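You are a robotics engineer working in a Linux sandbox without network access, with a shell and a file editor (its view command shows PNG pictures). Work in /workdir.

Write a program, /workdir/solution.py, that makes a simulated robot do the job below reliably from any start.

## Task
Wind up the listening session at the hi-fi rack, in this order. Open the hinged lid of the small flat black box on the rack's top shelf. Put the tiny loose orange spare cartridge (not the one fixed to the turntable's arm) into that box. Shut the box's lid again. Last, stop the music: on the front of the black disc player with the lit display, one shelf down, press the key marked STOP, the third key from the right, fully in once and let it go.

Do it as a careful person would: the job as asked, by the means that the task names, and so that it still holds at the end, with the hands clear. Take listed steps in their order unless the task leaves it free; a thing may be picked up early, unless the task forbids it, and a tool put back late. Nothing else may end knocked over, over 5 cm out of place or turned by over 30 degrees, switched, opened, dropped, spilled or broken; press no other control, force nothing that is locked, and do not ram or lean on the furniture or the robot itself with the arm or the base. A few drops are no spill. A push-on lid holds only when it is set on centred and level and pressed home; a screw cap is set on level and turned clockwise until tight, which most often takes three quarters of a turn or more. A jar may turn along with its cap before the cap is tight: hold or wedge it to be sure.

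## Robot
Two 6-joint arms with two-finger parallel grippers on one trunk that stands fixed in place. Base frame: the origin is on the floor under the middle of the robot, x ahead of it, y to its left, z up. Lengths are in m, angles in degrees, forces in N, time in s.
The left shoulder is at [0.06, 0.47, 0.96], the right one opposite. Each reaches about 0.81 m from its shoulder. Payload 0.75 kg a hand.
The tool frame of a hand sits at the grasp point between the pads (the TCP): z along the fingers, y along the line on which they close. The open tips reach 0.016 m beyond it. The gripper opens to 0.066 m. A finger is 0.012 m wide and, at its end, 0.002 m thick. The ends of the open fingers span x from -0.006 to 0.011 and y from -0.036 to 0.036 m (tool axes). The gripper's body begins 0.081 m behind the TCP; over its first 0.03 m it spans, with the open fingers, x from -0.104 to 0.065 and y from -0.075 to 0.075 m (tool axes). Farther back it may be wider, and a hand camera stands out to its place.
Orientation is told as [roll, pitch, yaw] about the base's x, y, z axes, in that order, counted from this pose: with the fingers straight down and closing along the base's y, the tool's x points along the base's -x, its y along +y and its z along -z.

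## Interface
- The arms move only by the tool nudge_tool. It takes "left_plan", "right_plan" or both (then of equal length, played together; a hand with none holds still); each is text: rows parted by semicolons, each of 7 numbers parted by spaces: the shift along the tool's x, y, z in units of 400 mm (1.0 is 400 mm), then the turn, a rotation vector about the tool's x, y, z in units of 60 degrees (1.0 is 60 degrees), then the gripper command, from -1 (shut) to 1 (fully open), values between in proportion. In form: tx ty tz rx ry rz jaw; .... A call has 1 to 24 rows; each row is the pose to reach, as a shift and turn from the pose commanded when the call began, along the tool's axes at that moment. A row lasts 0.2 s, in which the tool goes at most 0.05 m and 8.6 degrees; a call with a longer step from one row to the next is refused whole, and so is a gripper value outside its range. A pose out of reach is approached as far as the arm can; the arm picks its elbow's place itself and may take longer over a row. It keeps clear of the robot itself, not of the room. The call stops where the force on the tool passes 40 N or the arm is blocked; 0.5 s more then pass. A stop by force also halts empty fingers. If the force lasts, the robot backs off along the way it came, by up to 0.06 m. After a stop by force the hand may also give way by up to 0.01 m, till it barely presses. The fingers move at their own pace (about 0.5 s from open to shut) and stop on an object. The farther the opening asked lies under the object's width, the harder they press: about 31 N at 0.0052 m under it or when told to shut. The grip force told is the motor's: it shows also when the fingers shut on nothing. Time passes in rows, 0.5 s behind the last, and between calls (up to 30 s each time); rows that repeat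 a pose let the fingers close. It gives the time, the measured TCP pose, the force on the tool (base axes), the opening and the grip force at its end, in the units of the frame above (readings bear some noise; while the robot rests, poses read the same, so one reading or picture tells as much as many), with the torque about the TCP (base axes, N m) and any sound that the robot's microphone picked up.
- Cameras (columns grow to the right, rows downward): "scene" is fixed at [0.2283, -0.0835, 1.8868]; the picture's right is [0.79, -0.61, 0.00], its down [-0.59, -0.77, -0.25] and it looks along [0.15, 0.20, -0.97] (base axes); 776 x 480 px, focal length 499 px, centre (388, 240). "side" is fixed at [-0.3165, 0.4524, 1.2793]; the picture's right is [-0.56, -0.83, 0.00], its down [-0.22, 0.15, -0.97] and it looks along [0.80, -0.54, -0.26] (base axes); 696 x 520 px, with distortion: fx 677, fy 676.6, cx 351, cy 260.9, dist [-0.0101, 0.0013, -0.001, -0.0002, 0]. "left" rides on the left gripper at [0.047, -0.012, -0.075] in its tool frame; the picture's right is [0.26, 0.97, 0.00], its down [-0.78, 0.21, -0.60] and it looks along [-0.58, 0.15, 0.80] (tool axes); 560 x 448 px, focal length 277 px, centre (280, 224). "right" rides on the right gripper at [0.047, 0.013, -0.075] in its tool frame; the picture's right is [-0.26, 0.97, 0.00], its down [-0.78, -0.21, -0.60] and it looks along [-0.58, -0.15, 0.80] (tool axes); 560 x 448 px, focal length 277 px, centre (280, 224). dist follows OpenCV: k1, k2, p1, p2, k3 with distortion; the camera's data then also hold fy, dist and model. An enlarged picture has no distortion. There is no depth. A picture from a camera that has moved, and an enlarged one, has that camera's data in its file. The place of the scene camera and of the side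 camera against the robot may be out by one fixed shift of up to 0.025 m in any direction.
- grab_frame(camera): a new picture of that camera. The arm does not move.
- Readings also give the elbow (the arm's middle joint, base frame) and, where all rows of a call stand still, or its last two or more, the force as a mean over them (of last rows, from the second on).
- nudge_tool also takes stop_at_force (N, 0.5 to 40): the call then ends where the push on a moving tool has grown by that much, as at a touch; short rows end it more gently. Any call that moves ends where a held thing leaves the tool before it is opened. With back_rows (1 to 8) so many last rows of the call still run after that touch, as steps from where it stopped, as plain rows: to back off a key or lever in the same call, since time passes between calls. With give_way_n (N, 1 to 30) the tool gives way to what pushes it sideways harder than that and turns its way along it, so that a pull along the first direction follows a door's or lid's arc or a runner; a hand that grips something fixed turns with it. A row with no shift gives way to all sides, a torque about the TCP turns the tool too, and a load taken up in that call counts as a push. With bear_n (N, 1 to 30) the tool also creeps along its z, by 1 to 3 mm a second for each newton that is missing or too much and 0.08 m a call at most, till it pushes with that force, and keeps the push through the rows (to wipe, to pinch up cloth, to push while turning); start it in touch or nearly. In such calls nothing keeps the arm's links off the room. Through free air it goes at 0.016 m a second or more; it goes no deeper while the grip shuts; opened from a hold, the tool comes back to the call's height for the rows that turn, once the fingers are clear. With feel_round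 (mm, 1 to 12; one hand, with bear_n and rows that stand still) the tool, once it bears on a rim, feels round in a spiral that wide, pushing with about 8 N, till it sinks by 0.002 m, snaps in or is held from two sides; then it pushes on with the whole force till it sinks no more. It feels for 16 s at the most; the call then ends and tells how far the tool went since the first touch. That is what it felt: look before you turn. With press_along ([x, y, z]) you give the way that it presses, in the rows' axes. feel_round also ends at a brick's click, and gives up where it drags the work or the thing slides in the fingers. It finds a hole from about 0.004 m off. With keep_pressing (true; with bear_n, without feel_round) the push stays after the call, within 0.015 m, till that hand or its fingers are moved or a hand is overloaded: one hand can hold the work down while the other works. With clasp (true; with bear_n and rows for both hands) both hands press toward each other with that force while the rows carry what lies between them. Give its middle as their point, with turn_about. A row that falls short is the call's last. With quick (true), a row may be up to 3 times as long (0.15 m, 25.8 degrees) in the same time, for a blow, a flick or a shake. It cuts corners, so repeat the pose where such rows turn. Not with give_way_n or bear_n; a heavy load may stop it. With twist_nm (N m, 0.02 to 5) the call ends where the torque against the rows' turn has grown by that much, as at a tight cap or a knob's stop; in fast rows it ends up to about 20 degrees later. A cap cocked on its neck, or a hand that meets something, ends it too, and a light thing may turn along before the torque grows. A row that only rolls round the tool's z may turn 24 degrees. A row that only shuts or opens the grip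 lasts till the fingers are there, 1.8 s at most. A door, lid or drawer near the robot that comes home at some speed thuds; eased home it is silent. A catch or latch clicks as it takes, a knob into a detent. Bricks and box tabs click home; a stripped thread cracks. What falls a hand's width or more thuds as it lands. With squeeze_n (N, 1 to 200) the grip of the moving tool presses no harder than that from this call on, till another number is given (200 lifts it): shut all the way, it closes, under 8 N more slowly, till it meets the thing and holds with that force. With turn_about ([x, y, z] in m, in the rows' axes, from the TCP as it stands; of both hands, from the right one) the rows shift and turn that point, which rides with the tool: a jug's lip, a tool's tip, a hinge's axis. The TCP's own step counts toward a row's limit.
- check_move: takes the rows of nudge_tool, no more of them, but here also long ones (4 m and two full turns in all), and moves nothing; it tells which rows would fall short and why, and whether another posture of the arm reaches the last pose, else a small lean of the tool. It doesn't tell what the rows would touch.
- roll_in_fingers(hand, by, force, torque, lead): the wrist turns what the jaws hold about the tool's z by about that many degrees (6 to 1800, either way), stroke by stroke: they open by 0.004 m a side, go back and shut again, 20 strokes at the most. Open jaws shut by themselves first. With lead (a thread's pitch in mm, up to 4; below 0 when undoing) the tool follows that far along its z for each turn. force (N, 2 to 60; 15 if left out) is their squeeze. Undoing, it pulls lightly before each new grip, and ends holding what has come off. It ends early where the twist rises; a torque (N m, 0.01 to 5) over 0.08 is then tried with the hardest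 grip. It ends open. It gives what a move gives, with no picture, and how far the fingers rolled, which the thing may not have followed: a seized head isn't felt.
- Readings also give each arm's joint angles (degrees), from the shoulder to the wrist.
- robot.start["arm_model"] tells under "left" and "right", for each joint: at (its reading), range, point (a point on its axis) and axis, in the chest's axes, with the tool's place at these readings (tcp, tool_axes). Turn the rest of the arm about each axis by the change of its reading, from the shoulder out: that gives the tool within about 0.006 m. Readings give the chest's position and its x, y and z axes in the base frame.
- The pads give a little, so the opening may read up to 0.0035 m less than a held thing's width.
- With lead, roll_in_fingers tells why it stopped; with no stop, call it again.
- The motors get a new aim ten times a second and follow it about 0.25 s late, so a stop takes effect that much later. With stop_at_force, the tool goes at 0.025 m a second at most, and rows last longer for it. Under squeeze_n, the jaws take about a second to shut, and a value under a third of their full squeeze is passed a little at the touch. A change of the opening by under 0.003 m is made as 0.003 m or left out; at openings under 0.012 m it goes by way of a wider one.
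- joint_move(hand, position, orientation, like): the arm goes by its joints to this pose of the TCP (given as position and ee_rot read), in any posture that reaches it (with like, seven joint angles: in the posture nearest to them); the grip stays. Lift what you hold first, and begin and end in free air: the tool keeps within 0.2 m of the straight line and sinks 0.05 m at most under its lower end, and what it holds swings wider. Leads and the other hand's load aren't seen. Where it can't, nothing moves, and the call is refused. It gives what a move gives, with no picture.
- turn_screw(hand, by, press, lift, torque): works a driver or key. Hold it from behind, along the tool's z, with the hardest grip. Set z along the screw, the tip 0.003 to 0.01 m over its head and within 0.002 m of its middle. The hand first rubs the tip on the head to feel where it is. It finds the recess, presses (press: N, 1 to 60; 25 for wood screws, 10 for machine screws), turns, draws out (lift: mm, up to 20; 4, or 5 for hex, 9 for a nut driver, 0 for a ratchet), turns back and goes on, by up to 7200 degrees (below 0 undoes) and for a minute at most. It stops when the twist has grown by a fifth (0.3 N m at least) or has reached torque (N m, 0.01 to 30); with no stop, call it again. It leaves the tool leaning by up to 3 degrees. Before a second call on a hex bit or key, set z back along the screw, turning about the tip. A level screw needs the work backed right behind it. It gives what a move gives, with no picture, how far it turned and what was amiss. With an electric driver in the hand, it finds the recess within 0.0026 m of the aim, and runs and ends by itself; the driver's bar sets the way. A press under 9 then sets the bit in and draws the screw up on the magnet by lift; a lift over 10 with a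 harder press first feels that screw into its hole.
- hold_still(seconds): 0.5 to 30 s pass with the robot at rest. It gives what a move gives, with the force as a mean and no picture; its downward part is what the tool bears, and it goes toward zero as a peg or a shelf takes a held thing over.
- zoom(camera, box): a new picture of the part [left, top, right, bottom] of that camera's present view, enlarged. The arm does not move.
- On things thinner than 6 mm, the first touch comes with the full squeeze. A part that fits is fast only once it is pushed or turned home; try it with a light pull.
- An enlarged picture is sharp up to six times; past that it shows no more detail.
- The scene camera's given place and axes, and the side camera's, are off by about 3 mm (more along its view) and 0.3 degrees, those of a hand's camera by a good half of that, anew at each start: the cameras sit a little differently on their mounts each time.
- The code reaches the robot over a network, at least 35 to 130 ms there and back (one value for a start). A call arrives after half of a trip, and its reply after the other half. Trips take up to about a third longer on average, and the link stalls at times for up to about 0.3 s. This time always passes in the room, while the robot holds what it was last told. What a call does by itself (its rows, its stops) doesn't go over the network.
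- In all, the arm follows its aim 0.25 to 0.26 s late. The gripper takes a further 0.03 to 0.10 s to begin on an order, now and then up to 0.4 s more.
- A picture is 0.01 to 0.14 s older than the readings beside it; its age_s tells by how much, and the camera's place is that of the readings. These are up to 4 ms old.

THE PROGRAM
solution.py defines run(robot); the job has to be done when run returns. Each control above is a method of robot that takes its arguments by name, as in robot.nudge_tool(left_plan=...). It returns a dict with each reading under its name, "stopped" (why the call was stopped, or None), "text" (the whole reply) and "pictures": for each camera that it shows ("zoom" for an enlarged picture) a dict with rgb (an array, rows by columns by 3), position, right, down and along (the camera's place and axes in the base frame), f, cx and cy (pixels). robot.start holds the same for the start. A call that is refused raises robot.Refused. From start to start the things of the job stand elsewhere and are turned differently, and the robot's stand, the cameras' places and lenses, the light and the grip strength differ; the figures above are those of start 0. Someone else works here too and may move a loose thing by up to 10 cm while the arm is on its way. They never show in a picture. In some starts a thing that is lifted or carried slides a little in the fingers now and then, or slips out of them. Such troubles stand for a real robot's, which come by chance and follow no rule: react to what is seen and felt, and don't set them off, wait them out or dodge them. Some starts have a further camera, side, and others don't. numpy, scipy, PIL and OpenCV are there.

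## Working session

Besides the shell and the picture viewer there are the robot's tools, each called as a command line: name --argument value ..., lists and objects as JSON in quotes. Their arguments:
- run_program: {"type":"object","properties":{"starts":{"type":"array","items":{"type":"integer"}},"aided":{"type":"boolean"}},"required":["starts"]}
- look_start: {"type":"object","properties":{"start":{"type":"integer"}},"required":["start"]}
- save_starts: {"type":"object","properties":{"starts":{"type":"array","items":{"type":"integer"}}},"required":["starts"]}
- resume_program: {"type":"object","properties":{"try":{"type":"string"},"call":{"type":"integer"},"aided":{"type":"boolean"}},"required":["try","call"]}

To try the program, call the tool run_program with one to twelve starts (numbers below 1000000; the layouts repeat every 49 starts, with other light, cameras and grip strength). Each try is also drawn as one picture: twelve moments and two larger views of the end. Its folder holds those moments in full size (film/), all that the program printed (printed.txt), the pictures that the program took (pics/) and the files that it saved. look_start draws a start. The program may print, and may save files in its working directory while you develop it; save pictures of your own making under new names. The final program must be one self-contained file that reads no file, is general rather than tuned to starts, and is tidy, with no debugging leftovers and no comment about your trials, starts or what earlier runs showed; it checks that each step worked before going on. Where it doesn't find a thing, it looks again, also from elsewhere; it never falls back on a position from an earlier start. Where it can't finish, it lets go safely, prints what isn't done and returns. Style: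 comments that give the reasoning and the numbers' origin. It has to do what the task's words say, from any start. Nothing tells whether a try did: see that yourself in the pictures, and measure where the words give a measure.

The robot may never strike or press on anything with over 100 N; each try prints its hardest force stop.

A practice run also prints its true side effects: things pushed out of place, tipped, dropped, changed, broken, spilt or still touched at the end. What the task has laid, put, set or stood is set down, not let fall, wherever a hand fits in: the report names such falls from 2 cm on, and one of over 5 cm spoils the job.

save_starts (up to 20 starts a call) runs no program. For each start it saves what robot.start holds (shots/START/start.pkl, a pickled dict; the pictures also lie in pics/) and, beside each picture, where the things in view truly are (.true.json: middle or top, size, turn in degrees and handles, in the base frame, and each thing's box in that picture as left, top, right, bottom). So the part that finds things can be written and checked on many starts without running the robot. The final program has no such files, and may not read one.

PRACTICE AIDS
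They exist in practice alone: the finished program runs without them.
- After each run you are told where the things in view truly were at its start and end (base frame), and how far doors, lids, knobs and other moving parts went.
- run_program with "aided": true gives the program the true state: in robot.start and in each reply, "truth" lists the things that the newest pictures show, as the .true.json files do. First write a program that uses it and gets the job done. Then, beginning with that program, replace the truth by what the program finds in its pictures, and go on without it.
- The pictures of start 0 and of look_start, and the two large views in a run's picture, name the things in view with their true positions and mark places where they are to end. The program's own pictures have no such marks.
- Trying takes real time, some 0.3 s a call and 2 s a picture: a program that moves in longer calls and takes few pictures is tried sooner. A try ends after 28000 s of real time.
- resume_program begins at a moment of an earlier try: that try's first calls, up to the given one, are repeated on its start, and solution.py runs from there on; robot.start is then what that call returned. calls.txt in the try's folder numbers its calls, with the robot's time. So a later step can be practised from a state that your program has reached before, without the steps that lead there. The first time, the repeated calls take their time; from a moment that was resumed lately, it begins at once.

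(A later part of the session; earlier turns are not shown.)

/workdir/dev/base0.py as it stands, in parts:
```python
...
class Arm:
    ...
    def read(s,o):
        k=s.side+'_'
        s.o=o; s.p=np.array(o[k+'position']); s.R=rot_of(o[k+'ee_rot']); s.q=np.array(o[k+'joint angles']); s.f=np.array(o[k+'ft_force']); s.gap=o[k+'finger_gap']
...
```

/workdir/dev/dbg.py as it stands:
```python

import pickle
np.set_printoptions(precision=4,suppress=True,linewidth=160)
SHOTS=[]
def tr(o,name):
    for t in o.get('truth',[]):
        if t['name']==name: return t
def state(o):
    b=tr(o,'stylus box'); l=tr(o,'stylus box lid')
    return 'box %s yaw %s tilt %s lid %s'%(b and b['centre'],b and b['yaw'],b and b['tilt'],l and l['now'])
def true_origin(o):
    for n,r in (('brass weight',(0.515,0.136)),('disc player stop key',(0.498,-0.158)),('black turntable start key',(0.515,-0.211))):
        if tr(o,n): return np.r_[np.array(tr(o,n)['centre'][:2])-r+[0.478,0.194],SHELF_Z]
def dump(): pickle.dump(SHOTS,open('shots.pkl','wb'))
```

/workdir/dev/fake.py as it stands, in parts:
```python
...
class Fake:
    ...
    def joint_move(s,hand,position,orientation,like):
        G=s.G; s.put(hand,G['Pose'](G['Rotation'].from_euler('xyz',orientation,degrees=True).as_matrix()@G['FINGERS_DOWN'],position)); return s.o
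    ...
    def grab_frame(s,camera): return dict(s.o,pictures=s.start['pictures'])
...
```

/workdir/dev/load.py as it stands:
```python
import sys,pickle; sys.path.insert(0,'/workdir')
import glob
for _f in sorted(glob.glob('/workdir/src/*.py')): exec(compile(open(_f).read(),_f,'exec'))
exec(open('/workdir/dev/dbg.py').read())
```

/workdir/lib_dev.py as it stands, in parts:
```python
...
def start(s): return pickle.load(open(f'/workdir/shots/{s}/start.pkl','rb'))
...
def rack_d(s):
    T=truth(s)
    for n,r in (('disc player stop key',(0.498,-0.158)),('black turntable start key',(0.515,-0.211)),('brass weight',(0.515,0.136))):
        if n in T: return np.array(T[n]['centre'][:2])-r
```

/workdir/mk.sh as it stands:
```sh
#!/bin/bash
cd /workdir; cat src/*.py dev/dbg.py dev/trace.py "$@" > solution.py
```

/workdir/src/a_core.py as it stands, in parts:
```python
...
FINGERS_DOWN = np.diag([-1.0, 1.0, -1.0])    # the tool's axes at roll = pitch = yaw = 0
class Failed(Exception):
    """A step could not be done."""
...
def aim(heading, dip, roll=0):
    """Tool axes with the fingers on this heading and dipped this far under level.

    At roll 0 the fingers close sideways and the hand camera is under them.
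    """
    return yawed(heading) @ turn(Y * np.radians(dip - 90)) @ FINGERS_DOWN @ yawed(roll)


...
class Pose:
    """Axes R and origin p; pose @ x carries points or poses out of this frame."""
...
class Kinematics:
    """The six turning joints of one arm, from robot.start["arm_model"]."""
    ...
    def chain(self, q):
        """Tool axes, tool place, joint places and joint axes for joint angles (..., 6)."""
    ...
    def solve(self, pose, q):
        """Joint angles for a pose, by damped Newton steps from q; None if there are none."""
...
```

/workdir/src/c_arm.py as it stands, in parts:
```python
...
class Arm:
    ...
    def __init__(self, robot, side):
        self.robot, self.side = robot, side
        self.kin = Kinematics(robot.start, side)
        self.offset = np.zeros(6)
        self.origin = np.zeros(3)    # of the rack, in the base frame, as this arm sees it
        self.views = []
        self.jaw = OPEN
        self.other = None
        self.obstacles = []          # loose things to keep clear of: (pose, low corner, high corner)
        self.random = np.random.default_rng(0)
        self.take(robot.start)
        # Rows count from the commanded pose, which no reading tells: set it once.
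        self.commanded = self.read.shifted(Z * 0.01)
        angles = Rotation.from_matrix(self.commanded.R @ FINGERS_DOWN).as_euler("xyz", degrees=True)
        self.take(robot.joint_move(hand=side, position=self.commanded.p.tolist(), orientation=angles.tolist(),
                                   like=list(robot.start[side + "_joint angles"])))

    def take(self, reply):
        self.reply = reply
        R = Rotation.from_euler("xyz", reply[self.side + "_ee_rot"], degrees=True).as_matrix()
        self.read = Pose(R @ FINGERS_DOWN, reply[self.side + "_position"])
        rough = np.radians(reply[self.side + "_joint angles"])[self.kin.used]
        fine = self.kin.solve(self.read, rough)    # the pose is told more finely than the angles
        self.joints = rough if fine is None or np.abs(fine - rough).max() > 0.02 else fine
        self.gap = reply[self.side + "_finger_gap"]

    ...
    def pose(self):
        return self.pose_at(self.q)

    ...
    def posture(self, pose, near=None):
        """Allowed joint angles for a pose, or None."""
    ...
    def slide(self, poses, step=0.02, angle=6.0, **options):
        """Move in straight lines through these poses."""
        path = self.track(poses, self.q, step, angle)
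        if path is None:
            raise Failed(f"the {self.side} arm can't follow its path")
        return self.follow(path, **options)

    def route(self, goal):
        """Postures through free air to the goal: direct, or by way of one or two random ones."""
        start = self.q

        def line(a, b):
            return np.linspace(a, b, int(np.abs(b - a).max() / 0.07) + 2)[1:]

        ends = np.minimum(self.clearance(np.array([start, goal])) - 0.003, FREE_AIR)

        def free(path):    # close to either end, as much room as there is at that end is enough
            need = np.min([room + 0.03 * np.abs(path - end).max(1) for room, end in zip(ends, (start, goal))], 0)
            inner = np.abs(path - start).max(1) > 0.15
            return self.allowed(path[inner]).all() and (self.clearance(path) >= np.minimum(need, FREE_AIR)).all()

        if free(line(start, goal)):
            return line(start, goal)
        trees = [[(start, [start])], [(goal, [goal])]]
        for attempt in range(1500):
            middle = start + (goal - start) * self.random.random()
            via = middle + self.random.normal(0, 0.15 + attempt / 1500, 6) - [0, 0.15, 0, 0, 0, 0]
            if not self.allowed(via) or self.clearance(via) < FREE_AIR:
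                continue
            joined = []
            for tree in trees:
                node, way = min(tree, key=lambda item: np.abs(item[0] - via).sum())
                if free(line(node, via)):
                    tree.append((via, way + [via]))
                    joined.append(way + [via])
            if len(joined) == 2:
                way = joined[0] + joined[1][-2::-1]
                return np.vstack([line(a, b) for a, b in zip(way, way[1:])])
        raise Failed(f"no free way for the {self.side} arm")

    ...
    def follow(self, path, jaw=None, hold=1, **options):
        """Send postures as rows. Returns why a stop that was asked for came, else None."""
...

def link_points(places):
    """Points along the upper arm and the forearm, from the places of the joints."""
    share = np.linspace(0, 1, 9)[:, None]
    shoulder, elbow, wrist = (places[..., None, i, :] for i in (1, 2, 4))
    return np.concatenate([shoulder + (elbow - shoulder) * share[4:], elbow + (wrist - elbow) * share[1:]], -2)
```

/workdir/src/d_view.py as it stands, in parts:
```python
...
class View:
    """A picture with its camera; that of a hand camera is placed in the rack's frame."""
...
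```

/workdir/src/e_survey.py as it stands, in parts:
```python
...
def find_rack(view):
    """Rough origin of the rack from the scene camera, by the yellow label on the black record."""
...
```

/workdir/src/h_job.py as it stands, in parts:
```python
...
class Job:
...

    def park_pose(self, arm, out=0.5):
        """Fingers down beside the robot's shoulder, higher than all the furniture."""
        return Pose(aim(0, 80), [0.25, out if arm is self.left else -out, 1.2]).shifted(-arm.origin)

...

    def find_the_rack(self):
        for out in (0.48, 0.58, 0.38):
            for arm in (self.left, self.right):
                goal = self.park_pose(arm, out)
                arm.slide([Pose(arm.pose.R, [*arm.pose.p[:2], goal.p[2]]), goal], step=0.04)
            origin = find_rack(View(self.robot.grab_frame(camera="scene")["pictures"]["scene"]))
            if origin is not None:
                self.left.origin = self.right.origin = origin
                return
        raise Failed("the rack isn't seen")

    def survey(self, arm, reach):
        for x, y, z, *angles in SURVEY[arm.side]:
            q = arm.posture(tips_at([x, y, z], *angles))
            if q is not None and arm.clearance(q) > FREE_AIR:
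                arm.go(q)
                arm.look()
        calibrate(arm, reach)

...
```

```bash
cd /workdir; cat > /tmp/a.py <<'EOF'
exec(open('/workdir/dev/load.py').read())
from lib_dev import start,rack_d
for s in range(30):
    st=start(s); print(s,rack_d(s).round(2),*[(np.round(st[a+'_position'],2),np.round(st[a+'_ee_rot']),np.round(np.delete(st[a+'_joint angles'],2))) for a in('left','right')])
K=Kinematics(st,'left'); print(np.degrees(K.low),np.degrees(K.high)); print(K.point)
EOF
python3 /tmp/a.py | sed 's/array//g; s/  */ /g' | cut -c1-200
```

```text
0 [0. 0.] (([0.31, 0.28, 1.14]), ([ 0., 0., -0.]), ([ 37., -6., 82., 0., 105., 37.])) (([ 0.3 , -0.47, 1.16]), ([-0., 0., 0.]), ([ 0., -19., 91., -0., 109., -0.]))
1 [ 0. -0.05] (([0.31, 0.18, 1.14]), ([ 0., 0., -0.]), ([ 50., 7., 66., 0., 107., 50.])) (([ 0.27, -0.09, 1.14]), ([-1., 0., 0.]), ([ 60., 20., 48., 0., 113., 60.]))
2 [-0.1 -0.1] (([0.31, 0.17, 1.14]), ([ 0., 0., -0.]), ([ 50., 9., 64., 0., 108., 50.])) (([ 0.28, -0.07, 1.14]), ([-1., 0., 0.]), ([ 61., 28., 34., 0., 118., 61.]))
3 [0. 0.05] (([0.27, 0.23, 1.17]), ([ 0., 0., -0.]), ([ 49., -4., 74., 0., 111., 49.])) (([ 0.3 , -0.47, 1.16]), ([-0., 0., -0.]), ([ 0., -19., 91., -0., 109., 0.]))
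4 [ 0. -0.05] (([0.3 , 0.19, 1.14]), ([0., 0., 0.]), ([ 50., 4., 70., 0., 106., 49.])) (([ 0.27, -0.1 , 1.14]), ([-1., 0., 0.]), ([ 60., 19., 49., -0., 113., 60.]))
5 [-0.15 0.05] (([0.32, 0.4 , 1.14]), ([0., 0., 0.]), ([ 16., -15., 91., 0., 104., 16.])) (([ 0.3 , -0.47, 1.16]), ([ 0., 0., -0.]), ([ 0., -19., 91., 0., 109., 0.]))
6 [0.05 0.05] (([0.31, 0.28, 1.14]), ([ 0., 0., -0.]), ([ 37., -7., 83., 0., 104., 37.])) (([ 0.3 , -0.47, 1.16]), ([0., 0., 0.]), ([ 0., -19., 91., 0., 109., -0.]))
7 [-0.1 -0.1] (([0.3 , 0.2 , 1.14]), ([ 0., 0., -0.]), ([ 49., 3., 71., 0., 106., 49.])) (([ 0.28, -0.09, 1.14]), ([-1., 0., 0.]), ([ 60., 22., 44., 0., 114., 60.]))
8 [0. 0.] (([0.3 , 0.2 , 1.14]), ([ 0., 0., -0.]), ([ 49., 3., 72., 0., 106., 49.])) (([ 0.29, -0.05, 1.14]), ([0., 0., 0.]), ([ 62., 36., 20., 0., 124., 61.]))
9 [-0.05 -0.05] (([0.29, 0.21, 1.17]), ([ 0., 0., -0.]), ([ 49., 3., 65., 0., 113., 49.])) (([ 0.28, -0.07, 1.14]), ([-1., 0., 0.]), ([ 61., 28., 35., 0., 118., 61.]))
10 [0. 0.] (([0.29, 0.21, 1.14]), ([ 0., 0., -0.]), ([ 49., 0., 75., 0., 106., 49.])) (([ 0.3 , -0.47, 1.16]), ([-0., 0., -0.]), ([ 0., -19., 91., -0., 109., 0.]))
11 [0. 0.] (([0.21, 0.69, 1.13]), ([-1., 1., 0.]), ([-57., -15., 93., -0., 104., -56.])) (([ 0.3 , -0.47, 1.16]), ([-0., 0., 0.]), ([ 0., -19., 91., -0., 109., -0.]))
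12 [0. 0.] (([0.28, 0.22, 1.17]), ([ 0., 0., -0.]), ([ 49., -2., 71., 0., 111., 49.])) (([ 0.28, -0.07, 1.14]), ([-1., 0., 0.]), ([ 61., 30., 31., 0., 120., 61.]))
13 [-0.05 -0.05] (([0.29, 0.2 , 1.14]), ([ 0., 0., -0.]), ([ 49., 2., 73., 0., 106., 49.])) (([ 0.28, -0.06, 1.14]), ([-1., 0., 0.]), ([ 61., 31., 29., 0., 121., 61.]))
14 [0. 0.] (([0.3 , 0.29, 1.17]), ([ 0., 0., -0.]), ([ 37., -7., 76., 0., 112., 36.])) (([ 0.3 , -0.47, 1.16]), ([0., 0., 0.]), ([ 0., -19., 91., 0., 109., -0.]))
15 [0. 0.05] (([0.3 , 0.29, 1.14]), ([0., 0., 0.]), ([ 37., -9., 85., -0., 104., 37.])) (([ 0.3 , -0.47, 1.16]), ([-0., 0., 0.]), ([ 0., -19., 91., -0., 109., -0.]))
16 [0.05 0.05] (([0.31, 0.29, 1.16]), ([0., 0., 0.]), ([ 37., -6., 78., -0., 109., 37.])) (([ 0.3 , -0.47, 1.16]), ([0., 0., 0.]), ([ -0., -19., 91., 0., 109., -0.]))
17 [0. 0.05] (([0.32, 0.27, 1.14]), ([ 0., 0., -0.]), ([ 38., -4., 80., 0., 105., 37.])) (([ 0.3 , -0.47, 1.16]), ([-0., 0., 0.]), ([ 0., -19., 91., -0., 109., -0.]))
18 [-0.15 -0.05] (([0.3 , 0.19, 1.14]), ([ 0., 0., -0.]), ([ 49., 4., 70., 0., 106., 49.])) (([ 0.28, -0.07, 1.14]), ([-1., 0., 0.]), ([ 61., 29., 32., 0., 119., 61.]))
19 [-0.05 0. ] (([0.31, 0.28, 1.14]), ([0., 0., 0.]), ([ 37., -6., 82., 0., 105., 37.])) (([ 0.3 , -0.47, 1.16]), ([0., 0., 0.]), ([ 0., -19., 91., 0., 109., -0.]))
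20 [-0.1 0.1] (([0.3 , 0.36, 1.14]), ([0., 0., 0.]), ([ 24., -16., 92., -0., 105., 24.])) (([ 0.3 , -0.47, 1.16]), ([ 0., 0., -0.]), ([ -0., -19., 91., 0., 109., 0.]))
21 [-0.15 -0.05] (([0.29, 0.21, 1.14]), ([ 0., 0., -0.]), ([ 49., 0., 75., 0., 106., 49.])) (([ 0.3 , -0.47, 1.16]), ([-0., 0., 0.]), ([ 0., -19., 91., -0., 109., -0.]))
22 [0.05 0. ] (([0.2 , 0.7 , 1.13]), ([-1., 1., 0.]), ([-58., -15., 93., -0., 104., -58.])) (([ 0.3 , -0.47, 1.16]), ([ 0., 0., -0.]), ([ -0., -19., 91., 0., 109., 0.]))
23 [-0.05 -0.05] (([0.29, 0.2 , 1.14]), ([ 0., 0., -0.]), ([ 49., 1., 74., 0., 106., 49.])) (([ 0.28, -0.08, 1.14]), ([-0., 0., 0.]), ([ 61., 25., 39., 0., 116., 61.]))
24 [-0.05 -0.15] (([0.28, 0.07, 1.14]), ([ 1., 0., -0.]), ([ 61., 29., 32., 0., 119., 61.])) (([ 0.26, -0.13, 1.14]), ([-0., 0., 0.]), ([ 60., 11., 61., 0., 109., 60.]))
25 [ 0.05 -0.05] (([0.23, 0.68, 1.13]), ([-1., 1., 0.]), ([-51., -15., 92., 0., 104., -51.])) (([ 0.28, -0.08, 1.14]), ([-1., 0., 0.]), ([ 61., 25., 40., 0., 116., 61.]))
26 [-0.05 0.05] (([0.33, 0.3 , 1.14]), ([0., 0., 0.]), ([ 32., -5., 80., 0., 105., 32.])) (([ 0.3 , -0.47, 1.16]), ([0., 0., 0.]), ([ 0., -19., 91., 0., 109., 0.]))
27 [0.05 0. ] (([0.21, 0.7 , 1.13]), ([-1., 1., 0.]), ([-57., -15., 92., -0., 104., -57.])) (([ 0.3 , -0.47, 1.16]), ([-0., 0., -0.]), ([ -0., -19., 91., -0., 109., 0.]))
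28 [ 0. -0.05] (([0.28, 0.22, 1.14]), ([0., 0., 0.]), ([ 49., -3., 78., 0., 105., 49.])) (([ 0.3 , -0.47, 1.16]), ([0., 0., 0.]), ([ 0., -19., 91., 0., 109., -0.]))
29 [ 0.05 -0.05] (([0.3 , 0.18, 1.14]), ([0., 0., 0.]), ([ 50., 6., 68., 0., 107., 50.])) (([ 0.28, -0.07, 1.14]), ([-1., 0., 0.]), ([ 61., 26., 37., 0., 117., 61.]))
[-175. -104. 2. -175. -105. -175.] [175. 70. 178. 175. 126. 175.]
[[0.0601 0.47 0.9121]
 [0.0601 0.47 0.9601]
 [0.1189 0.4009 1.2522]
 [0.2432 0.2547 1.3085]
 [0.3053 0.1815 1.3367]
 [0.3044 0.1824 1.2319]]
```

```bash
cd /workdir; python3 - <<'EOF'
s=open('src/h_job.py').read()
s=s.replace('''            for arm in (self.left, self.right):
                goal = self.park_pose(arm, out)
                arm.slide([Pose(arm.pose.R, [*arm.pose.p[:2], goal.p[2]]), goal], step=0.04)
''','''            for arm in (self.left, self.right):    # the hands start over the furniture, and rise on this way
                arm.follow(joint_line(arm.q, arm.posture(self.park_pose(arm, out))))
''')
open('src/h_job.py','w').write(s)
s=open('src/c_arm.py').read()
s=s.replace('''        def line(a, b):
            return np.linspace(a, b, int(np.abs(b - a).max() / 0.07) + 2)[1:]

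''','')
s=s.replace('free(line(','free(joint_line(').replace('return line(','return joint_line(').replace('[line(a, b)','[joint_line(a, b)')
s=s.replace('''def link_points(places):''','''def joint_line(a, b):
    return np.linspace(a, b, int(np.abs(b - a).max() / 0.07) + 2)[1:]


def link_points(places):''')
s=s.replace('''        start = self.q

        ends''','''        start = self.q
        ends''')
open('src/c_arm.py','w').write(s)
EOF
cat > /tmp/a.py <<'EOF'
exec(open('/workdir/dev/load.py').read())
from lib_dev import start,rack_d
for s in (0,2,8,11,24,25):
    st=start(s)
    for a,o in(('left',.48),('right',-.48)):
        K=Kinematics(st,a); q=np.radians(st[a+'_joint angles'])[K.used]; g=K.solve(Pose(aim(0,80),[.25,o,1.2]),np.radians([0,-20,90,0,100,0])); p=K.chain(joint_line(q,g))[1]; print(s,a,np.degrees(g).round(),p[:,2].min().round(3),p[:,0].max().round(2))
EOF
python3 /tmp/a.py; ./mk.sh dev/p2.py; timeout 550 python3 dev/fake.py $(seq 0 29) | tr '\n' ';'
```

```text
0 left [ -4. -31.  91.   1. 110.  -3.] 1.146 0.32
0 right [ -4. -31.  91.   1. 110.  -3.] 1.173 0.28
2 left [ -4. -31.  91.   1. 110.  -3.] 1.146 0.33
2 right [ -4. -31.  91.   1. 110.  -3.] 1.148 0.35
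8 left [ -4. -31.  91.   1. 110.  -3.] 1.145 0.32
8 right [ -4. -31.  91.   1. 110.  -3.] 1.148 0.36
11 left [ -4. -31.  91.   1. 110.  -3.] 1.134 0.26
11 right [ -4. -31.  91.   1. 110.  -3.] 1.174 0.28
24 left [ -4. -31.  91.   1. 110.  -3.] 1.148 0.35
24 right [ -4. -31.  91.   1. 110.  -3.] 1.146 0.32
25 left [ -4. -31.  91.   1. 110.  -3.] 1.137 0.27
25 right [ -4. -31.  91.   1. 110.  -3.] 1.147 0.35
0 [0. 0.] rows 420 1.1s;1 [ 0.   -0.05] rows 431 1.1s;2 [-0.1 -0.1] rows 494 1.2s;3 [0.   0.05] rows 418 1.1s;4 [ 0.   -0.05] rows 438 1.1s;5 [-0.15  0.05] rows 414 1.1s;6 [0.05 0.05] rows 433 1.1s;7 [-0.1 -0.1] rows 447 1.1s;    [('probe', 784), ('__init__', 631), ('__init__', 212), ('joint_move', 14), ('put', 10)] loop of ufunc does not support argument 0 of type NoneType which has no callable degrees method;8 [0. 0.] rows 0 0.0s;9 [-0.05 -0.05] rows 459 1.1s;10 [0. 0.] rows 423 1.1s;11 [0. 0.] rows 422 1.1s;12 [0. 0.] rows 436 1.2s;13 [-0.05 -0.05] rows 446 1.1s;14 [0. 0.] rows 418 1.0s;15 [0.   0.05] rows 428 1.0s;16 [0.05 0.05] rows 397 1.0s;17 [0.   0.05] rows 407 1.1s;18 [-0.15 -0.05] rows 461 1.3s;19 [-0.05  0.  ] rows 420 1.2s;20 [-0.1  0.1] rows 418 1.0s;21 [-0.15 -0.05] rows 448 1.1s;22 [0.05 0.  ] rows 409 0.9s;23 [-0.05 -0.05] rows 460 1.1s;24 [-0.05 -0.15] rows 442 1.2s;25 [ 0.05 -0.05] rows 421 1.1s;26 [-0.05  0.05] rows 418 1.0s;27 [0.05 0.  ] rows 415 1.0s;28 [ 0.   -0.05] rows 429 1.1s;29 [ 0.05 -0.05] rows 422 1.0s;
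```

```bash
cd /workdir; python3 - <<'EOF'
s=open('src/c_arm.py').read()
a=s.index('        self.take(robot.start)\n'); b=s.index('    def take(self')
s=s[:a]+'''        # Rows count from the commanded pose, which no reading tells. So the first move is one to a
        # given pose: beside the shoulder, higher than all the furniture, out of the scene camera's way.
        self.commanded = Pose(aim(0, 80), [0.25, 0.48 if side == "left" else -0.48, 1.2])
        angles = Rotation.from_matrix(self.commanded.R @ FINGERS_DOWN).as_euler("xyz", degrees=True)
        self.take(robot.joint_move(hand=side, position=self.commanded.p.tolist(), orientation=angles.tolist(),
                                   like=list(robot.start[side + "_joint angles"])))
        self.rest = self.joints

'''+s[b:]
open('src/c_arm.py','w').write(s)
s=open('src/h_job.py').read()
a=s.index('    def park_pose'); b=s.index('    def survey')
s=s[:a]+'''    def find_the_rack(self):
        for swing in (0, 0.5, -0.4):    # radians outward at the shoulders, in case an arm hides it
            for arm, out in ((self.left, 1), (self.right, -1)):
                arm.follow(joint_line(arm.q, arm.rest + [out * swing, 0, 0, 0, 0, 0]))
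            origin = find_rack(View(self.robot.grab_frame(camera="scene")["pictures"]["scene"]))
            if origin is not None:
                self.left.origin = self.right.origin = origin
                return
        raise Failed("the rack isn't seen")

'''+s[b:]
open('src/h_job.py','w').write(s)
EOF
./mk.sh dev/p2.py; timeout 550 python3 dev/fake.py 8 2 | tr '\n' ';'
```

```text
8 [0. 0.] rows 407 1.1s;2 [-0.1 -0.1] rows 465 1.3s;
```

run_program --starts '[8,2,5]' --aided true

```text
start 8: the program ran to its end; ended at 136 s after 84 calls; force stops 0; side effects: stylus box on the floor; stylus box was pushed out of place; stylus box was dropped, not set down; picture: runs/020_start8/film.png
truly, at the start (base frame, m): stylus box lid middle [0.479, 0.245, 0.916], turned to -0.0 degrees (shut 0.0, open 105.0); spare cartridge middle [0.453, -0.16, 0.893], turned -21.0 degrees; stylus box middle [0.48, 0.245, 0.899], turned -90.0 degrees; disc player stop key middle [0.498, -0.158, 0.701], slid to -0.0 (shut 0.0, open 0.002); brass weight middle [0.515, 0.136, 0.986], turned -90.0 degrees; black turntable speed key middle [0.515, -0.171, 0.98], slid to -0.0 (shut 0.0, open 0.002); black turntable start key middle [0.515, -0.211, 0.98], slid to -0.0 (shut 0.0, open 0.002); turntable lid middle [0.671, -0.046, 1.028], turned to -0.0 degrees (shut 0.0, open 75.0); record middle [0.69, 0.004, 0.995], turned -90.0 degrees; black turntable platter middle [0.69, 0.004, 0.981], turned to -0.0 degrees (shut 0.0, open 360.0); black turntable middle [0.677, -0.046, 0.952], turned -90.0 degrees
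truly, at the end (base frame, m): stylus box lid middle [-0.045, 0.34, 0.087], turned to 81.5 degrees (shut 0.0, open 105.0); spare cartridge middle [0.453, -0.16, 0.893], turned -21.0 degrees; stylus box middle [0.001, 0.313, 0.013], turned 59.0 degrees; disc player stop key middle [0.498, -0.158, 0.701], slid to -0.0 (shut 0.0, open 0.002); brass weight middle [0.515, 0.136, 0.986], turned -90.0 degrees; record middle [0.69, 0.004, 0.995], turned -90.0 degrees; black turntable platter middle [0.69, 0.004, 0.981], turned to 0.0 degrees (shut 0.0, open 360.0); turntable lid middle [0.671, -0.046, 1.028], turned to -0.0 degrees (shut 0.0, open 75.0); disc tray middle [0.591, 0.075, 0.726], slid to 0.0 (shut 0.0, open 0.15); black turntable middle [0.677, -0.046, 0.952], turned -90.0 degrees; black turntable start key middle [0.515, -0.211, 0.98], slid to -0.0 (shut 0.0, open 0.002)
truly, parts that move: stylus box lid turns from 0 (shut) to 105 (open) degrees: -0 at the start, -0 to 104.6 on the way, 81.5 at the end; disc player stop key slides from 0 (shut) to 2 (open) mm: -0 at the start, -0 to -0 on the way, -0 at the end; black turntable speed key slides from 0 (shut) to 2 (open) mm: -0 at the start, -0 to -0 on the way, -0 at the end; black turntable start key slides from 0 (shut) to 2 (open) mm: -0 at the start, -0 to -0 on the way, -0 at the end; turntable lid turns from 0 (shut) to 75 (open) degrees: -0 at the start, -0 to -0 on the way, -0 at the end; black turntable platter turns from 0 (shut) to 360 (open) degrees: -0 at the start, -0 to -0 on the way, 0 at the end; disc tray slides from 0 (shut) to 150 (open) mm: 0 at the start, 0 to 0 on the way, 0 at the end; disc player open key slides from 0 (shut) to 2 (open) mm: -0 at the start, -0 to -0 on the way, -0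 at the end

start 2: the program crashed; ended at 161 s after 68 calls; force stops 0; side effects: stylus box was pushed out of place; picture: runs/020_start2/film.png
truly, at the start (base frame, m): stylus box lid middle [0.392, 0.167, 0.916], turned to -0.0 degrees (shut 0.0, open 105.0); spare cartridge middle [0.357, -0.18, 0.893], turned -90.0 degrees; stylus box middle [0.391, 0.167, 0.899], turned 85.0 degrees; disc player stop key middle [0.398, -0.258, 0.701], slid to -0.0 (shut 0.0, open 0.002); brass weight middle [0.415, 0.036, 0.986], turned -90.0 degrees; black turntable speed key middle [0.415, -0.271, 0.98], slid to -0.0 (shut 0.0, open 0.002); black turntable start key middle [0.415, -0.311, 0.98], slid to -0.0 (shut 0.0, open 0.002); turntable lid middle [0.571, -0.146, 1.028], turned to -0.0 degrees (shut 0.0, open 75.0); record middle [0.59, -0.096, 0.995], turned -90.0 degrees; black turntable platter middle [0.59, -0.096, 0.981], turned to -0.0 degrees (shut 0.0, open 360.0); black turntable middle [0.577, -0.146, 0.952], turned -90.0 degrees
truly, at the end (base frame, m): stylus box lid middle [0.391, 0.166, 0.916], turned to -0.0 degrees (shut 0.0, open 105.0); spare cartridge middle [0.357, -0.18, 0.893], turned -90.0 degrees; stylus box middle [0.39, 0.165, 0.899], turned 137.0 degrees; disc player stop key middle [0.398, -0.258, 0.701], slid to -0.0 (shut 0.0, open 0.002); brass weight middle [0.415, 0.036, 0.986], turned -90.0 degrees; black turntable start key middle [0.415, -0.311, 0.98], slid to -0.0 (shut 0.0, open 0.002); disc tray middle [0.491, -0.025, 0.726], slid to 0.0 (shut 0.0, open 0.15); black turntable platter middle [0.59, -0.096, 0.981], turned to -0.0 degrees (shut 0.0, open 360.0); record middle [0.59, -0.096,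 0.995], turned -90.0 degrees; black turntable speed key middle [0.415, -0.271, 0.98], slid to -0.0 (shut 0.0, open 0.002); black turntable middle [0.577, -0.146, 0.952], turned -90.0 degrees; turntable lid middle [0.571, -0.146, 1.028], turned to -0.0 degrees (shut 0.0, open 75.0); disc player open key middle [0.398, -0.13, 0.701], slid to -0.0 (shut 0.0, open 0.002)
truly, parts that move: stylus box lid turns from 0 (shut) to 105 (open) degrees: -0 at the start, -0 to -0 on the way, -0 at the end; disc player stop key slides from 0 (shut) to 2 (open) mm: -0 at the start, -0 to -0 on the way, -0 at the end; black turntable speed key slides from 0 (shut) to 2 (open) mm: -0 at the start, -0 to -0 on the way, -0 at the end; black turntable start key slides from 0 (shut) to 2 (open) mm: -0 at the start, -0 to -0 on the way, -0 at the end; turntable lid turns from 0 (shut) to 75 (open) degrees: -0 at the start, -0 to -0 on the way, -0 at the end; black turntable platter turns from 0 (shut) to 360 (open) degrees: -0 at the start, -0 to -0 on the way, -0 at the end; disc player play key slides from 0 (shut) to 2 (open) mm: -0 at the start, -0 to -0 on the way, -0 at the end; disc player open key slides from 0 (shut) to 2 (open) mm: -0 at the start, -0 to -0 on the way, -0 at the end
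Traceback (most recent call last):
  File "solution.py", line 803, in run
    try: probe(robot)
         ~~~~~^^^^^^^
  File "solution.py", line 779, in probe
    J.seek_box(); J.bring_box(AT_WALL,0.012,7); calibrate(L,0.01)
                  ~~~~~~~~~~~^^^^^^^^^^^^^^^^^
  File "solution.py", line 722, in bring_box
    raise Failed("the box doesn't follow the fingers")
<run_path>.Failed: the box doesn't follow the fingers

start 5: the program ran to its end; ended at 145 s after 90 calls; force stops 1, the hardest at 40 N; side effects: stylus box was pushed out of place; picture: runs/020_start5/film.png
truly, at the start (base frame, m): stylus box lid middle [0.388, 0.315, 0.916], turned to -0.0 degrees (shut 0.0, open 105.0); spare cartridge middle [0.307, -0.03, 0.893], turned -90.0 degrees; stylus box middle [0.389, 0.315, 0.899], turned -83.0 degrees; disc player stop key middle [0.348, -0.108, 0.701], slid to -0.0 (shut 0.0, open 0.002); brass weight middle [0.365, 0.186, 0.986], turned -90.0 degrees; fir cone middle [0.401, -0.728, 0.967], turned -96.0 degrees; black turntable start key middle [0.365, -0.161, 0.98], slid to -0.0 (shut 0.0, open 0.002); black turntable speed key middle [0.365, -0.121, 0.98], slid to -0.0 (shut 0.0, open 0.002); record middle [0.54, 0.054, 0.995], turned -90.0 degrees; black turntable platter middle [0.54, 0.054, 0.981], turned to -0.0 degrees (shut 0.0, open 360.0); fir cone middle [0.349, -0.855, 0.965], turned 76.0 degrees; black turntable cue lever middle [0.582, -0.176, 0.985], turned to -0.0 degrees (shut 0.0, open 50.0)
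truly, at the end (base frame, m): stylus box lid middle [0.383, 0.247, 0.973], turned to 90.0 degrees (shut 0.0, open 105.0); spare cartridge middle [0.307, -0.03, 0.893], turned -90.0 degrees; stylus box middle [0.383, 0.311, 0.899], turned -180.0 degrees; disc player stop key middle [0.348, -0.108, 0.701], slid to -0.0 (shut 0.0, open 0.002); brass weight middle [0.365, 0.186, 0.986], turned -90.0 degrees; fir cone middle [0.401, -0.728, 0.967], turned -96.0 degrees; record middle [0.54, 0.054, 0.995], turned -90.0 degrees; black turntable platter middle [0.54, 0.054, 0.981], turned to 0.0 degrees (shut 0.0, open 360.0); black turntable start key middle [0.365, -0.161, 0.98], slid to -0.0 (shut 0.0, open 0.002); turntable lid middle [0.521, 0.004, 1.028], turned to -0.0 degrees (shut 0.0, open 75.0); disc tray middle [0.441, 0.125, 0.726], slid to 0.0 (shut 0.0, open 0.15); black turntable middle [0.527, 0.004, 0.952], turned -90.0 degrees; black turntable speed key middle [0.365, -0.121, 0.98], slid to -0.0 (shut 0.0, open 0.002)
truly, parts that move: stylus box lid turns from 0 (shut) to 105 (open) degrees: -0 at the start, -0 to 90.1 on the way, 90 at the end; disc player stop key slides from 0 (shut) to 2 (open) mm: -0 at the start, -0 to -0 on the way, -0 at the end; black turntable start key slides from 0 (shut) to 2 (open) mm: -0 at the start, -0 to -0 on the way, -0 at the end; black turntable speed key slides from 0 (shut) to 2 (open) mm: -0 at the start, -0 to -0 on the way, -0 at the end; black turntable platter turns from 0 (shut) to 360 (open) degrees: -0 at the start, -0 to -0 on the way, 0 at the end; black turntable cue lever turns from 0 (shut) to 50 (open) degrees: -0 at the start, -0 to -0 on the way, -0 at the end; turntable lid turns from 0 (shut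) to 75 (open) degrees: -0 at the start, -0 to -0 on the way, -0 at the end; disc player open key slides from 0 (shut) to 2 (open) mm: -0 at the start, -0 to -0 on the way, -0 at the end
```

```bash
cd /workdir; cat > tr.sh <<'EOF'
#!/bin/bash
# tr.sh run [regex of lines to keep]
grep -E "${2:-.}" /workdir/runs/$1/trace.txt | sed -E 's/ \| c .*t[0-9]+( |$)/ /; s/  +/ /g' 
EOF
chmod +x tr.sh; for s in 8 5; do echo == $s; ./tr.sh 020_start$s "CAL|bring|probe|hover"; done; echo == 2; ./tr.sh 020_start2 "CAL|bring|probe|hover" | head -24
```

```text
== 8
CAL left 7 [ 0.14 0.18 0.18 -2.23 -2.66 -0.86] [12. 6. -2.5] 1.5023872677481398
hover_over_b:680 l n8 t38 tip -9 56 62 h-40 d62 g57 f 0 0 5 | box 2 51 13 y0 t0 lid -0.0 
bring_box:716 l n8 t41 tip 8 42 38 h-39 d59 g57 f 1 1 19 | box 6 48 13 y0 t0 lid -0.0 
bring_box:717 l n23 t46 tip 49 66 37 h-90 d60 g58 f -16 1 12 | box 52 80 13 y-36 t0 lid -0.0 
bring_box:720 l n4 t47 tip 50 75 58 h-92 d62 g57 f 0 0 -9 | box 53 83 13 y-37 t0 lid -0.0 
hover_over_b:680 l n24 t53 tip 42 85 60 h-42 d62 g57 f 16 -2 0 | box 53 83 13 y-37 t0 lid -0.0 
bring_box:716 l n7 t55 tip 58 77 37 h-41 d59 g57 f 6 0 21 | box 57 81 13 y-37 t0 lid -0.0 
bring_box:717 l n23 t60 tip 5 70 38 h-90 d60 g57 f 16 -3 10 | box 9 81 14 y-78 t1 lid -0.0 
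bring_box:720 l n3 t62 tip -1 74 61 h-95 d62 g57 f 0 0 -7 | box 4 82 13 y-80 t0 lid -0.0 
hover_over_b:680 l n12 t64 tip -5 86 62 h-62 d62 g57 f 1 1 6 | box 4 82 13 y-80 t0 lid -0.0 
bring_box:716 l n8 t67 tip 7 73 37 h-60 d60 g58 f 4 2 24 | box 8 78 13 y-79 t0 lid -0.0 
bring_box:717 l n11 t70 tip 58 59 38 h-69 d60 g57 f -11 7 13 | box 59 64 13 y-89 t0 lid -0.0 
bring_box:720 l n4 t71 tip 52 57 58 h-74 d62 g57 f 0 0 -7 | box 58 62 13 y-90 t0 lid -0.0 
hover_over_b:680 l n3 t72 tip 46 72 59 h-65 d62 g57 f 17 -3 0 | box 58 62 13 y-90 t0 lid -0.0 
CAL left 12 [-0.05 0.23 0.23 -2.14 -2.85 -0.97] [12.5 6. -3. ] 1.9004973637013207
probe:782 l n29 t80 tip 53 148 19 h-89 d-3 g0 f 2 0 3 | box 58 62 13 y-90 t0 lid -0.0 
probe:783 l n4 t82 tip 54 127 15 h-89 d-3 g0 f 15 3 -9 | box 58 62 13 y-90 t0 lid -0.0 
probe:784 l n4 t83 tip 55 121 15 h-89 d-3 g0 f 15 5 -9 | box 58 60 13 y-90 t0 lid -0.0 
probe:786 l n4 t85 tip 57 120 15 h-88 d-3 g0 f 11 18 -9 | box 61 60 13 y-90 t1 lid -0.0 
probe:788 l n6 t86 tip 59 120 20 h-88 d-3 g16 f -10 13 -4 | box 62 59 15 y-90 t2 lid 2.7 
probe:788 l n6 t88 tip 59 120 24 h-88 d-1 g29 f 10 15 -7 | box 63 59 17 y-90 t5 lid 8.3 
probe:788 l n8 t90 tip 58 116 24 h-88 d6 g45 f 17 11 -10 | box 62 59 18 y-90 t6 lid 14.0 
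probe:788 l n10 t93 tip 55 94 40 h-89 d16 g65 f 6 1 -6 | box 58 65 20 y-90 t6 lid 26.7 
probe:790 l n5 t95 tip 54 132 46 h-90 d16 g65 f -14 -3 1 | box 56 101 23 y-92 t10 lid 26.7 
probe:791 l n2 t96 tip 55 141 32 h-89 d21 g23 f -2 -1 0 | box 57 98 26 y-92 t13 lid 26.0 
probe:793 l n2 t98 tip 53 140 33 h-90 d21 g23 f 12 2 0 | box 55 96 26 y-92 t12 lid 26.0 
probe:794 l n8 t100 tip 60 106 24 h-87 d22 g22 f 11 24 0 | box 62 63 22 y-90 t8 lid 6.0 
probe:795 l n7 t102 tip 55 70 33 h-90 d21 g35 f 0 2 -6 | box 63 65 28 y-90 t15 lid 18.8 
probe:795 l n4 t103 tip 55 65 48 h-90 d21 g65 f 0 1 -8 | box 63 66 29 y-90 t16 lid 34.6 
probe:793 l n2 t104 tip 55 59 45 h-90 d23 g40 f 0 2 -7 | box 63 62 40 y-90 t29 lid 30.9 
probe:794 l n3 t106 tip 56 50 46 h-89 d23 g40 f 2 1 -6 | box 64 59 44 y-90 t34 lid 15.0 
probe:795 l n2 t106 tip 56 47 45 h-89 d23 g52 f 13 1 -2 | box 64 63 38 y-90 t26 lid 30.6 
probe:795 l n3 t108 tip 55 45 46 h-89 d23 g65 f 0 1 -8 | box 64 65 34 y-90 t21 lid 45.2 
probe:793 l n3 t109 tip 56 36 41 h-90 d30 g45 f 1 4 -8 | box 66 59 47 y-90 t37 lid 27.2 
probe:794 l n3 t110 tip 57 34 41 h-89 d30 g45 f 3 3 -7 | box 67 57 49 y-90 t41 lid 26.3 
probe:795 l n3 t111 tip 57 32 39 h-89 d30 g55 f -4 5 5 | box 67 62 44 y-90 t33 lid 42.0 
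probe:795 l n3 t112 tip 58 31 43 h-89 d30 g65 f 0 4 -5 | box 68 62 45 y-90 t36 lid 47.0 
probe:793 l n2 t114 tip 62 30 42 h-88 d35 g49 f 2 8 -6 | box 72 55 53 y-90 t47 lid 32.7 
probe:794 l n3 t115 tip 61 29 42 h-88 d35 g50 f 16 5 0 | box 71 54 54 y-90 t49 lid 31.9 
probe:795 l n4 t116 tip 62 27 45 h-88 d35 g58 f 2 12 13 | box 72 53 55 y-90 t52 lid 35.5 
probe:795 l n4 t118 tip 62 28 45 h-88 d35 g65 f -18 13 7 | box 73 54 55 y-90 t52 lid 37.7 
probe:797 l n2 t119 tip 54 36 37 h-90 d36 g29 f -3 1 0 | box 68 55 54 y-93 t43 lid 13.2 STOP stopped in row 2 (left hand): the held thing left the tool; the comman 
probe:797 l n6 t121 tip 55 112 107 h-89 d34 g29 f 1 -1 -8 | box 75 107 100 y-125 t47 lid 15.0 
probe:797 l n3 t123 tip 56 113 110 h-89 d34 g65 f 1 -1 -5 | box -212 236 -827 y-110 t92 lid 95.3 
probe:800 l n8 t125 tip 44 121 138 h-88 d59 g65 f 0 0 -7 | box -477 119 -873 y149 t0 lid 81.5 
probe:800 l n17 t129 tip -5 120 112 h-48 d53 g65 f 14 -1 1 | box -477 119 -873 y149 t0 lid 81.5 
probe:800 l n20 t134 tip -35 80 112 h-20 d48 g65 f 12 -5 1 | box -477 119 -873 y149 t0 lid 81.5 
probe:800 l n9 t136 tip -47 80 169 h-20 d60 g65 f -11 4 -6 | box -477 119 -873 y149 t0 lid 81.5 
== 5
CAL left 7 [-0.71 0.04 0.04 1.78 1.1 -2.47] [-3.5 -0.5 -4.5] 1.6764205692218066
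hover_over_b:680 l n13 t39 tip 53 78 63 h-39 d61 g58 f 0 -1 8 | box 61 71 13 y7 t0 lid -0.0 
bring_box:716 l n9 t42 tip 70 64 40 h-37 d59 g57 f -4 4 28 | box 66 68 13 y7 t0 lid -0.0 
bring_box:717 l n24 t47 tip 11 68 41 h-84 d60 g57 f 16 -3 19 | box 10 87 13 y-17 t0 lid -0.0 
bring_box:720 l n3 t48 tip 0 72 64 h-90 d62 g58 f 0 0 -10 | box 4 90 13 y-18 t0 lid -0.0 
hover_over_b:680 l n21 t53 tip -7 85 64 h-39 d61 g58 f 1 0 5 | box 4 90 13 y-18 t0 lid -0.0 
bring_box:716 l n8 t56 tip 15 82 40 h-38 d58 g58 f -8 5 33 | box 11 86 13 y-18 t0 lid -0.0 
bring_box:717 l n21 t61 tip 52 64 40 h-88 d60 g59 f -21 0 23 | box 48 85 13 y-38 t0 lid -0.0 
bring_box:720 l n3 t62 tip 50 74 63 h-91 d62 g58 f 0 0 -10 | box 49 89 13 y-39 t0 lid -0.0 
hover_over_b:680 l n13 t65 tip 44 85 63 h-51 d61 g58 f 0 1 6 | box 49 89 13 y-39 t0 lid -0.0 
bring_box:716 l n8 t68 tip 57 82 40 h-49 d59 g58 f -5 3 31 | box 55 86 13 y-38 t0 lid -0.0 
bring_box:717 l n23 t73 tip 10 67 41 h-96 d60 g57 f 16 -3 20 | box 13 80 13 y-74 t0 lid -0.0 
bring_box:720 l n3 t74 tip -1 74 64 h-103 d62 g58 f 0 -1 -10 | box 8 79 13 y-80 t0 lid -0.0 
hover_over_b:680 l n13 t78 tip -4 88 63 h-62 d61 g58 f -2 1 3 | box 8 79 13 y-80 t0 lid -0.0 
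bring_box:716 l n9 t80 tip 16 70 40 h-60 d59 g58 f -4 4 36 | box 14 74 13 y-79 t0 lid -0.0 
bring_box:717 l n10 t83 tip 60 57 41 h-69 d59 g57 f -14 11 22 | box 58 62 13 y-88 t0 lid -0.0 
bring_box:720 l n3 t84 tip 51 57 64 h-72 d62 g58 f 1 0 -10 | box 57 62 13 y-89 t0 lid -0.0 
hover_over_b:680 l n3 t85 tip 46 70 64 h-65 d61 g58 f 15 -4 0 | box 57 62 13 y-89 t0 lid -0.0 
CAL left 13 [-0.61 -0.01 -0.01 1.93 1.15 -2.41] [-5.5 -1.5 -3.5] 2.2291178154740057
probe:782 l n27 t93 tip 57 147 21 h-90 d-3 g0 f 3 1 3 | box 57 62 13 y-89 t0 lid -0.0 
probe:783 l n4 t94 tip 57 125 20 h-90 d-3 g0 f 11 5 -12 | box 57 62 13 y-89 t0 lid -0.0 
probe:784 l n3 t96 tip 57 120 20 h-89 d-3 g0 f 8 6 -11 | box 56 60 13 y-90 t0 lid -0.0 
probe:786 l n4 t97 tip 58 119 20 h-88 d-3 g0 f 3 36 -11 | box 56 60 13 y-90 t0 lid -0.0 
probe:788 l n6 t99 tip 60 119 25 h-88 d-3 g16 f 8 33 -10 | box 58 59 15 y-90 t3 lid 2.6 
probe:788 l n6 t100 tip 62 119 31 h-87 d-2 g30 f 8 32 -8 | box 59 59 17 y-90 t4 lid 8.9 
probe:788 l n7 t102 tip 64 119 41 h-87 d6 g46 f 8 32 -1 | box 61 62 14 y-90 t1 lid 16.7 
probe:788 l n9 t105 tip 65 115 59 h-86 d15 g66 f -6 0 1 | box 62 64 13 y-90 t0 lid 31.3 STOP stopped in row 9 (left hand): the force on the tool passed its limit a 
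probe:790 l n4 t106 tip 58 131 53 h-89 d15 g66 f -10 -6 4 | box 51 75 14 y-93 t2 lid 26.9 
probe:791 l n2 t107 tip 58 139 41 h-89 d20 g4 f 6 2 -8 | box 53 71 13 y-92 t0 lid 12.2 
probe:793 l n2 t108 tip 58 137 39 h-89 d21 g4 f 3 2 6 | box 53 71 13 y-92 t0 lid 12.2 
probe:794 l n8 t111 tip 58 74 39 h-89 d21 g4 f 13 3 -7 | box 52 63 13 y-90 t0 lid 25.2 
probe:795 l n2 t112 tip 60 70 47 h-89 d20 g34 f 13 5 -1 | box 54 67 20 y-90 t10 lid 43.7 
probe:795 l n3 t113 tip 57 63 58 h-89 d20 g65 f 4 2 -5 | box 55 71 26 y-89 t19 lid 64.2 
probe:793 l n2 t114 tip 57 54 56 h-89 d22 g39 f 12 2 -6 | box 55 76 13 y-89 t0 lid 71.4 
probe:794 l n2 t115 tip 56 46 55 h-90 d22 g39 f -1 2 4 | box 55 76 13 y-89 t0 lid 71.4 
probe:795 l n3 t116 tip 58 44 51 h-89 d22 g52 f 0 2 6 | box 55 76 13 y-89 t0 lid 71.4 
probe:795 l n2 t117 tip 58 41 56 h-89 d22 g65 f 10 0 -6 | box 55 77 13 y-89 t0 lid 86.4 
probe:793 l n3 t118 tip 58 28 54 h-89 d29 g44 f 0 1 -8 | box 55 74 13 y-90 t0 lid 86.8 
probe:794 l n2 t119 tip 58 29 53 h-89 d29 g44 f 3 1 6 | box 55 74 13 y-90 t0 lid 86.8 
probe:795 l n3 t120 tip 58 25 48 h-89 d29 g55 f 2 1 5 | box 55 70 13 y-90 t0 lid 88.7 
probe:795 l n2 t122 tip 57 24 47 h-89 d30 g65 f 1 2 0 | box 55 67 13 y-90 t0 lid 90.1 
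probe:793 l n2 t122 tip 62 21 47 h-88 d35 g48 f -3 19 -11 | box 55 67 13 y-90 t0 lid 90.1 
probe:794 l n2 t124 tip 60 21 48 h-88 d35 g48 f 0 8 1 | box 55 67 13 y-90 t0 lid 90.1 
probe:795 l n3 t125 tip 63 23 44 h-87 d35 g56 f 2 17 8 | box 55 67 13 y-90 t0 lid 90.1 
probe:795 l n3 t126 tip 62 25 42 h-88 d35 g64 f 1 21 1 | box 55 67 13 y-90 t0 lid 90.1 
probe:797 l n2 t127 tip 56 31 52 h-89 d34 g29 f 11 -2 -6 | box 55 67 13 y-90 t0 lid 90.0 
probe:797 l n6 t129 tip 57 111 107 h-89 d34 g29 f 1 0 -10 | box 55 67 13 y-90 t0 lid 90.0 
probe:797 l n3 t130 tip 57 112 108 h-89 d34 g66 f 2 -1 -8 | box 55 67 13 y-90 t0 lid 90.0 
probe:800 l n8 t132 tip 46 121 135 h-88 d59 g66 f 2 1 -7 | box 55 67 13 y-90 t0 lid 90.0 
probe:800 l n15 t136 tip -4 119 108 h-48 d53 g66 f 12 0 4 | box 55 67 13 y-90 t0 lid 90.0 
probe:800 l n27 t143 tip -34 79 108 h-20 d48 g66 f 10 -6 3 | box 55 67 13 y-90 t0 lid 90.0 
probe:800 l n7 t145 tip -45 81 163 h-20 d60 g66 f -6 6 -8 | box 55 67 13 y-90 t0 lid 90.0 
== 2
CAL left 7 [-1.07 0.33 0.33 2.38 -2.79 1.32] [13. -3. -8.] 1.4699625055736063
hover_over_b:680 l n27 t49 tip 13 86 61 h-91 d62 g58 f 1 -1 5 | box 13 73 13 y175 t0 lid -0.0 
bring_box:716 l n9 t52 tip 14 62 41 h-89 d60 g58 f 4 0 27 | box 15 69 13 y176 t0 lid -0.0 
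bring_box:717 l n21 t56 tip 58 68 41 h-39 d59 g58 f -11 7 13 | box 64 58 13 y-164 t0 lid -0.0 
bring_box:720 l n4 t58 tip 53 75 60 h-39 d61 g58 f 0 0 -9 | box 62 61 13 y-164 t0 lid -0.0 
hover_over_b:680 l n24 t63 tip 51 89 62 h-91 d61 g58 f 0 -1 4 | box 62 61 13 y-164 t0 lid -0.0 
hover_over_b:680 l n3 t65 tip 61 71 62 h-92 d62 g58 f -13 8 -3 | box 62 61 13 y-164 t0 lid -0.0 
bring_box:716 l n8 t67 tip 63 51 40 h-89 d60 g58 f 7 -1 27 | box 64 56 13 y-163 t0 lid -0.0 
bring_box:717 l n24 t73 tip 13 75 41 h-39 d59 g57 f 10 -3 13 | box 16 69 13 y-131 t0 lid -0.0 
bring_box:720 l n3 t74 tip 4 73 62 h-40 d61 g58 f 1 0 -8 | box 13 69 13 y-131 t0 lid -0.0 
hover_over_b:680 l n19 t78 tip -3 90 61 h-81 d62 g58 f -1 0 4 | box 13 69 13 y-131 t0 lid -0.0 
bring_box:716 l n10 t82 tip 14 61 41 h-79 d60 g59 f 0 6 31 | box 13 68 13 y-131 t0 lid -0.0 
bring_box:717 l n24 t87 tip 64 61 41 h-34 d59 g57 f -9 16 14 | box 50 54 13 y-161 t0 lid -0.0 
bring_box:720 l n4 t88 tip 54 57 61 h-35 d62 g58 f 0 0 -9 | box 48 54 13 y-162 t0 lid -0.0 
hover_over_b:680 l n14 t92 tip 46 71 61 h-66 d62 g58 f 11 -9 -2 | box 48 54 13 y-162 t0 lid -0.0 
bring_box:716 l n9 t94 tip 53 47 40 h-64 d59 g58 f 2 3 27 | box 52 50 13 y-167 t0 lid -0.0 
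bring_box:717 l n23 t100 tip 13 75 42 h-16 d59 g58 f 11 -8 9 | box 14 71 13 y-131 t0 lid -0.0 
bring_box:720 l n3 t101 tip 5 77 63 h-14 d61 g58 f 1 0 -8 | box 10 73 13 y-130 t0 lid -0.0 
hover_over_b:680 l n30 t108 tip -2 88 61 h-79 d62 g58 f 0 0 5 | box 10 73 13 y-130 t0 lid -0.0 
bring_box:716 l n9 t111 tip 12 64 41 h-77 d60 g58 f 3 5 30 | box 11 69 13 y-129 t0 lid -0.0 
bring_box:717 l n24 t116 tip 63 61 41 h-34 d59 g57 f -8 15 13 | box 49 51 13 y-164 t0 lid -0.0 
bring_box:720 l n4 t118 tip 54 59 61 h-35 d62 g58 f 1 0 -8 | box 47 50 13 y-165 t0 lid -0.0 
hover_over_b:680 l n14 t121 tip 45 70 61 h-66 d62 g58 f 5 -4 -5 | box 47 50 13 y-165 t0 lid -0.0 
bring_box:716 l n9 t124 tip 51 43 41 h-64 d60 g58 f 2 3 27 | box 50 48 13 y-168 t0 lid -0.0 
```

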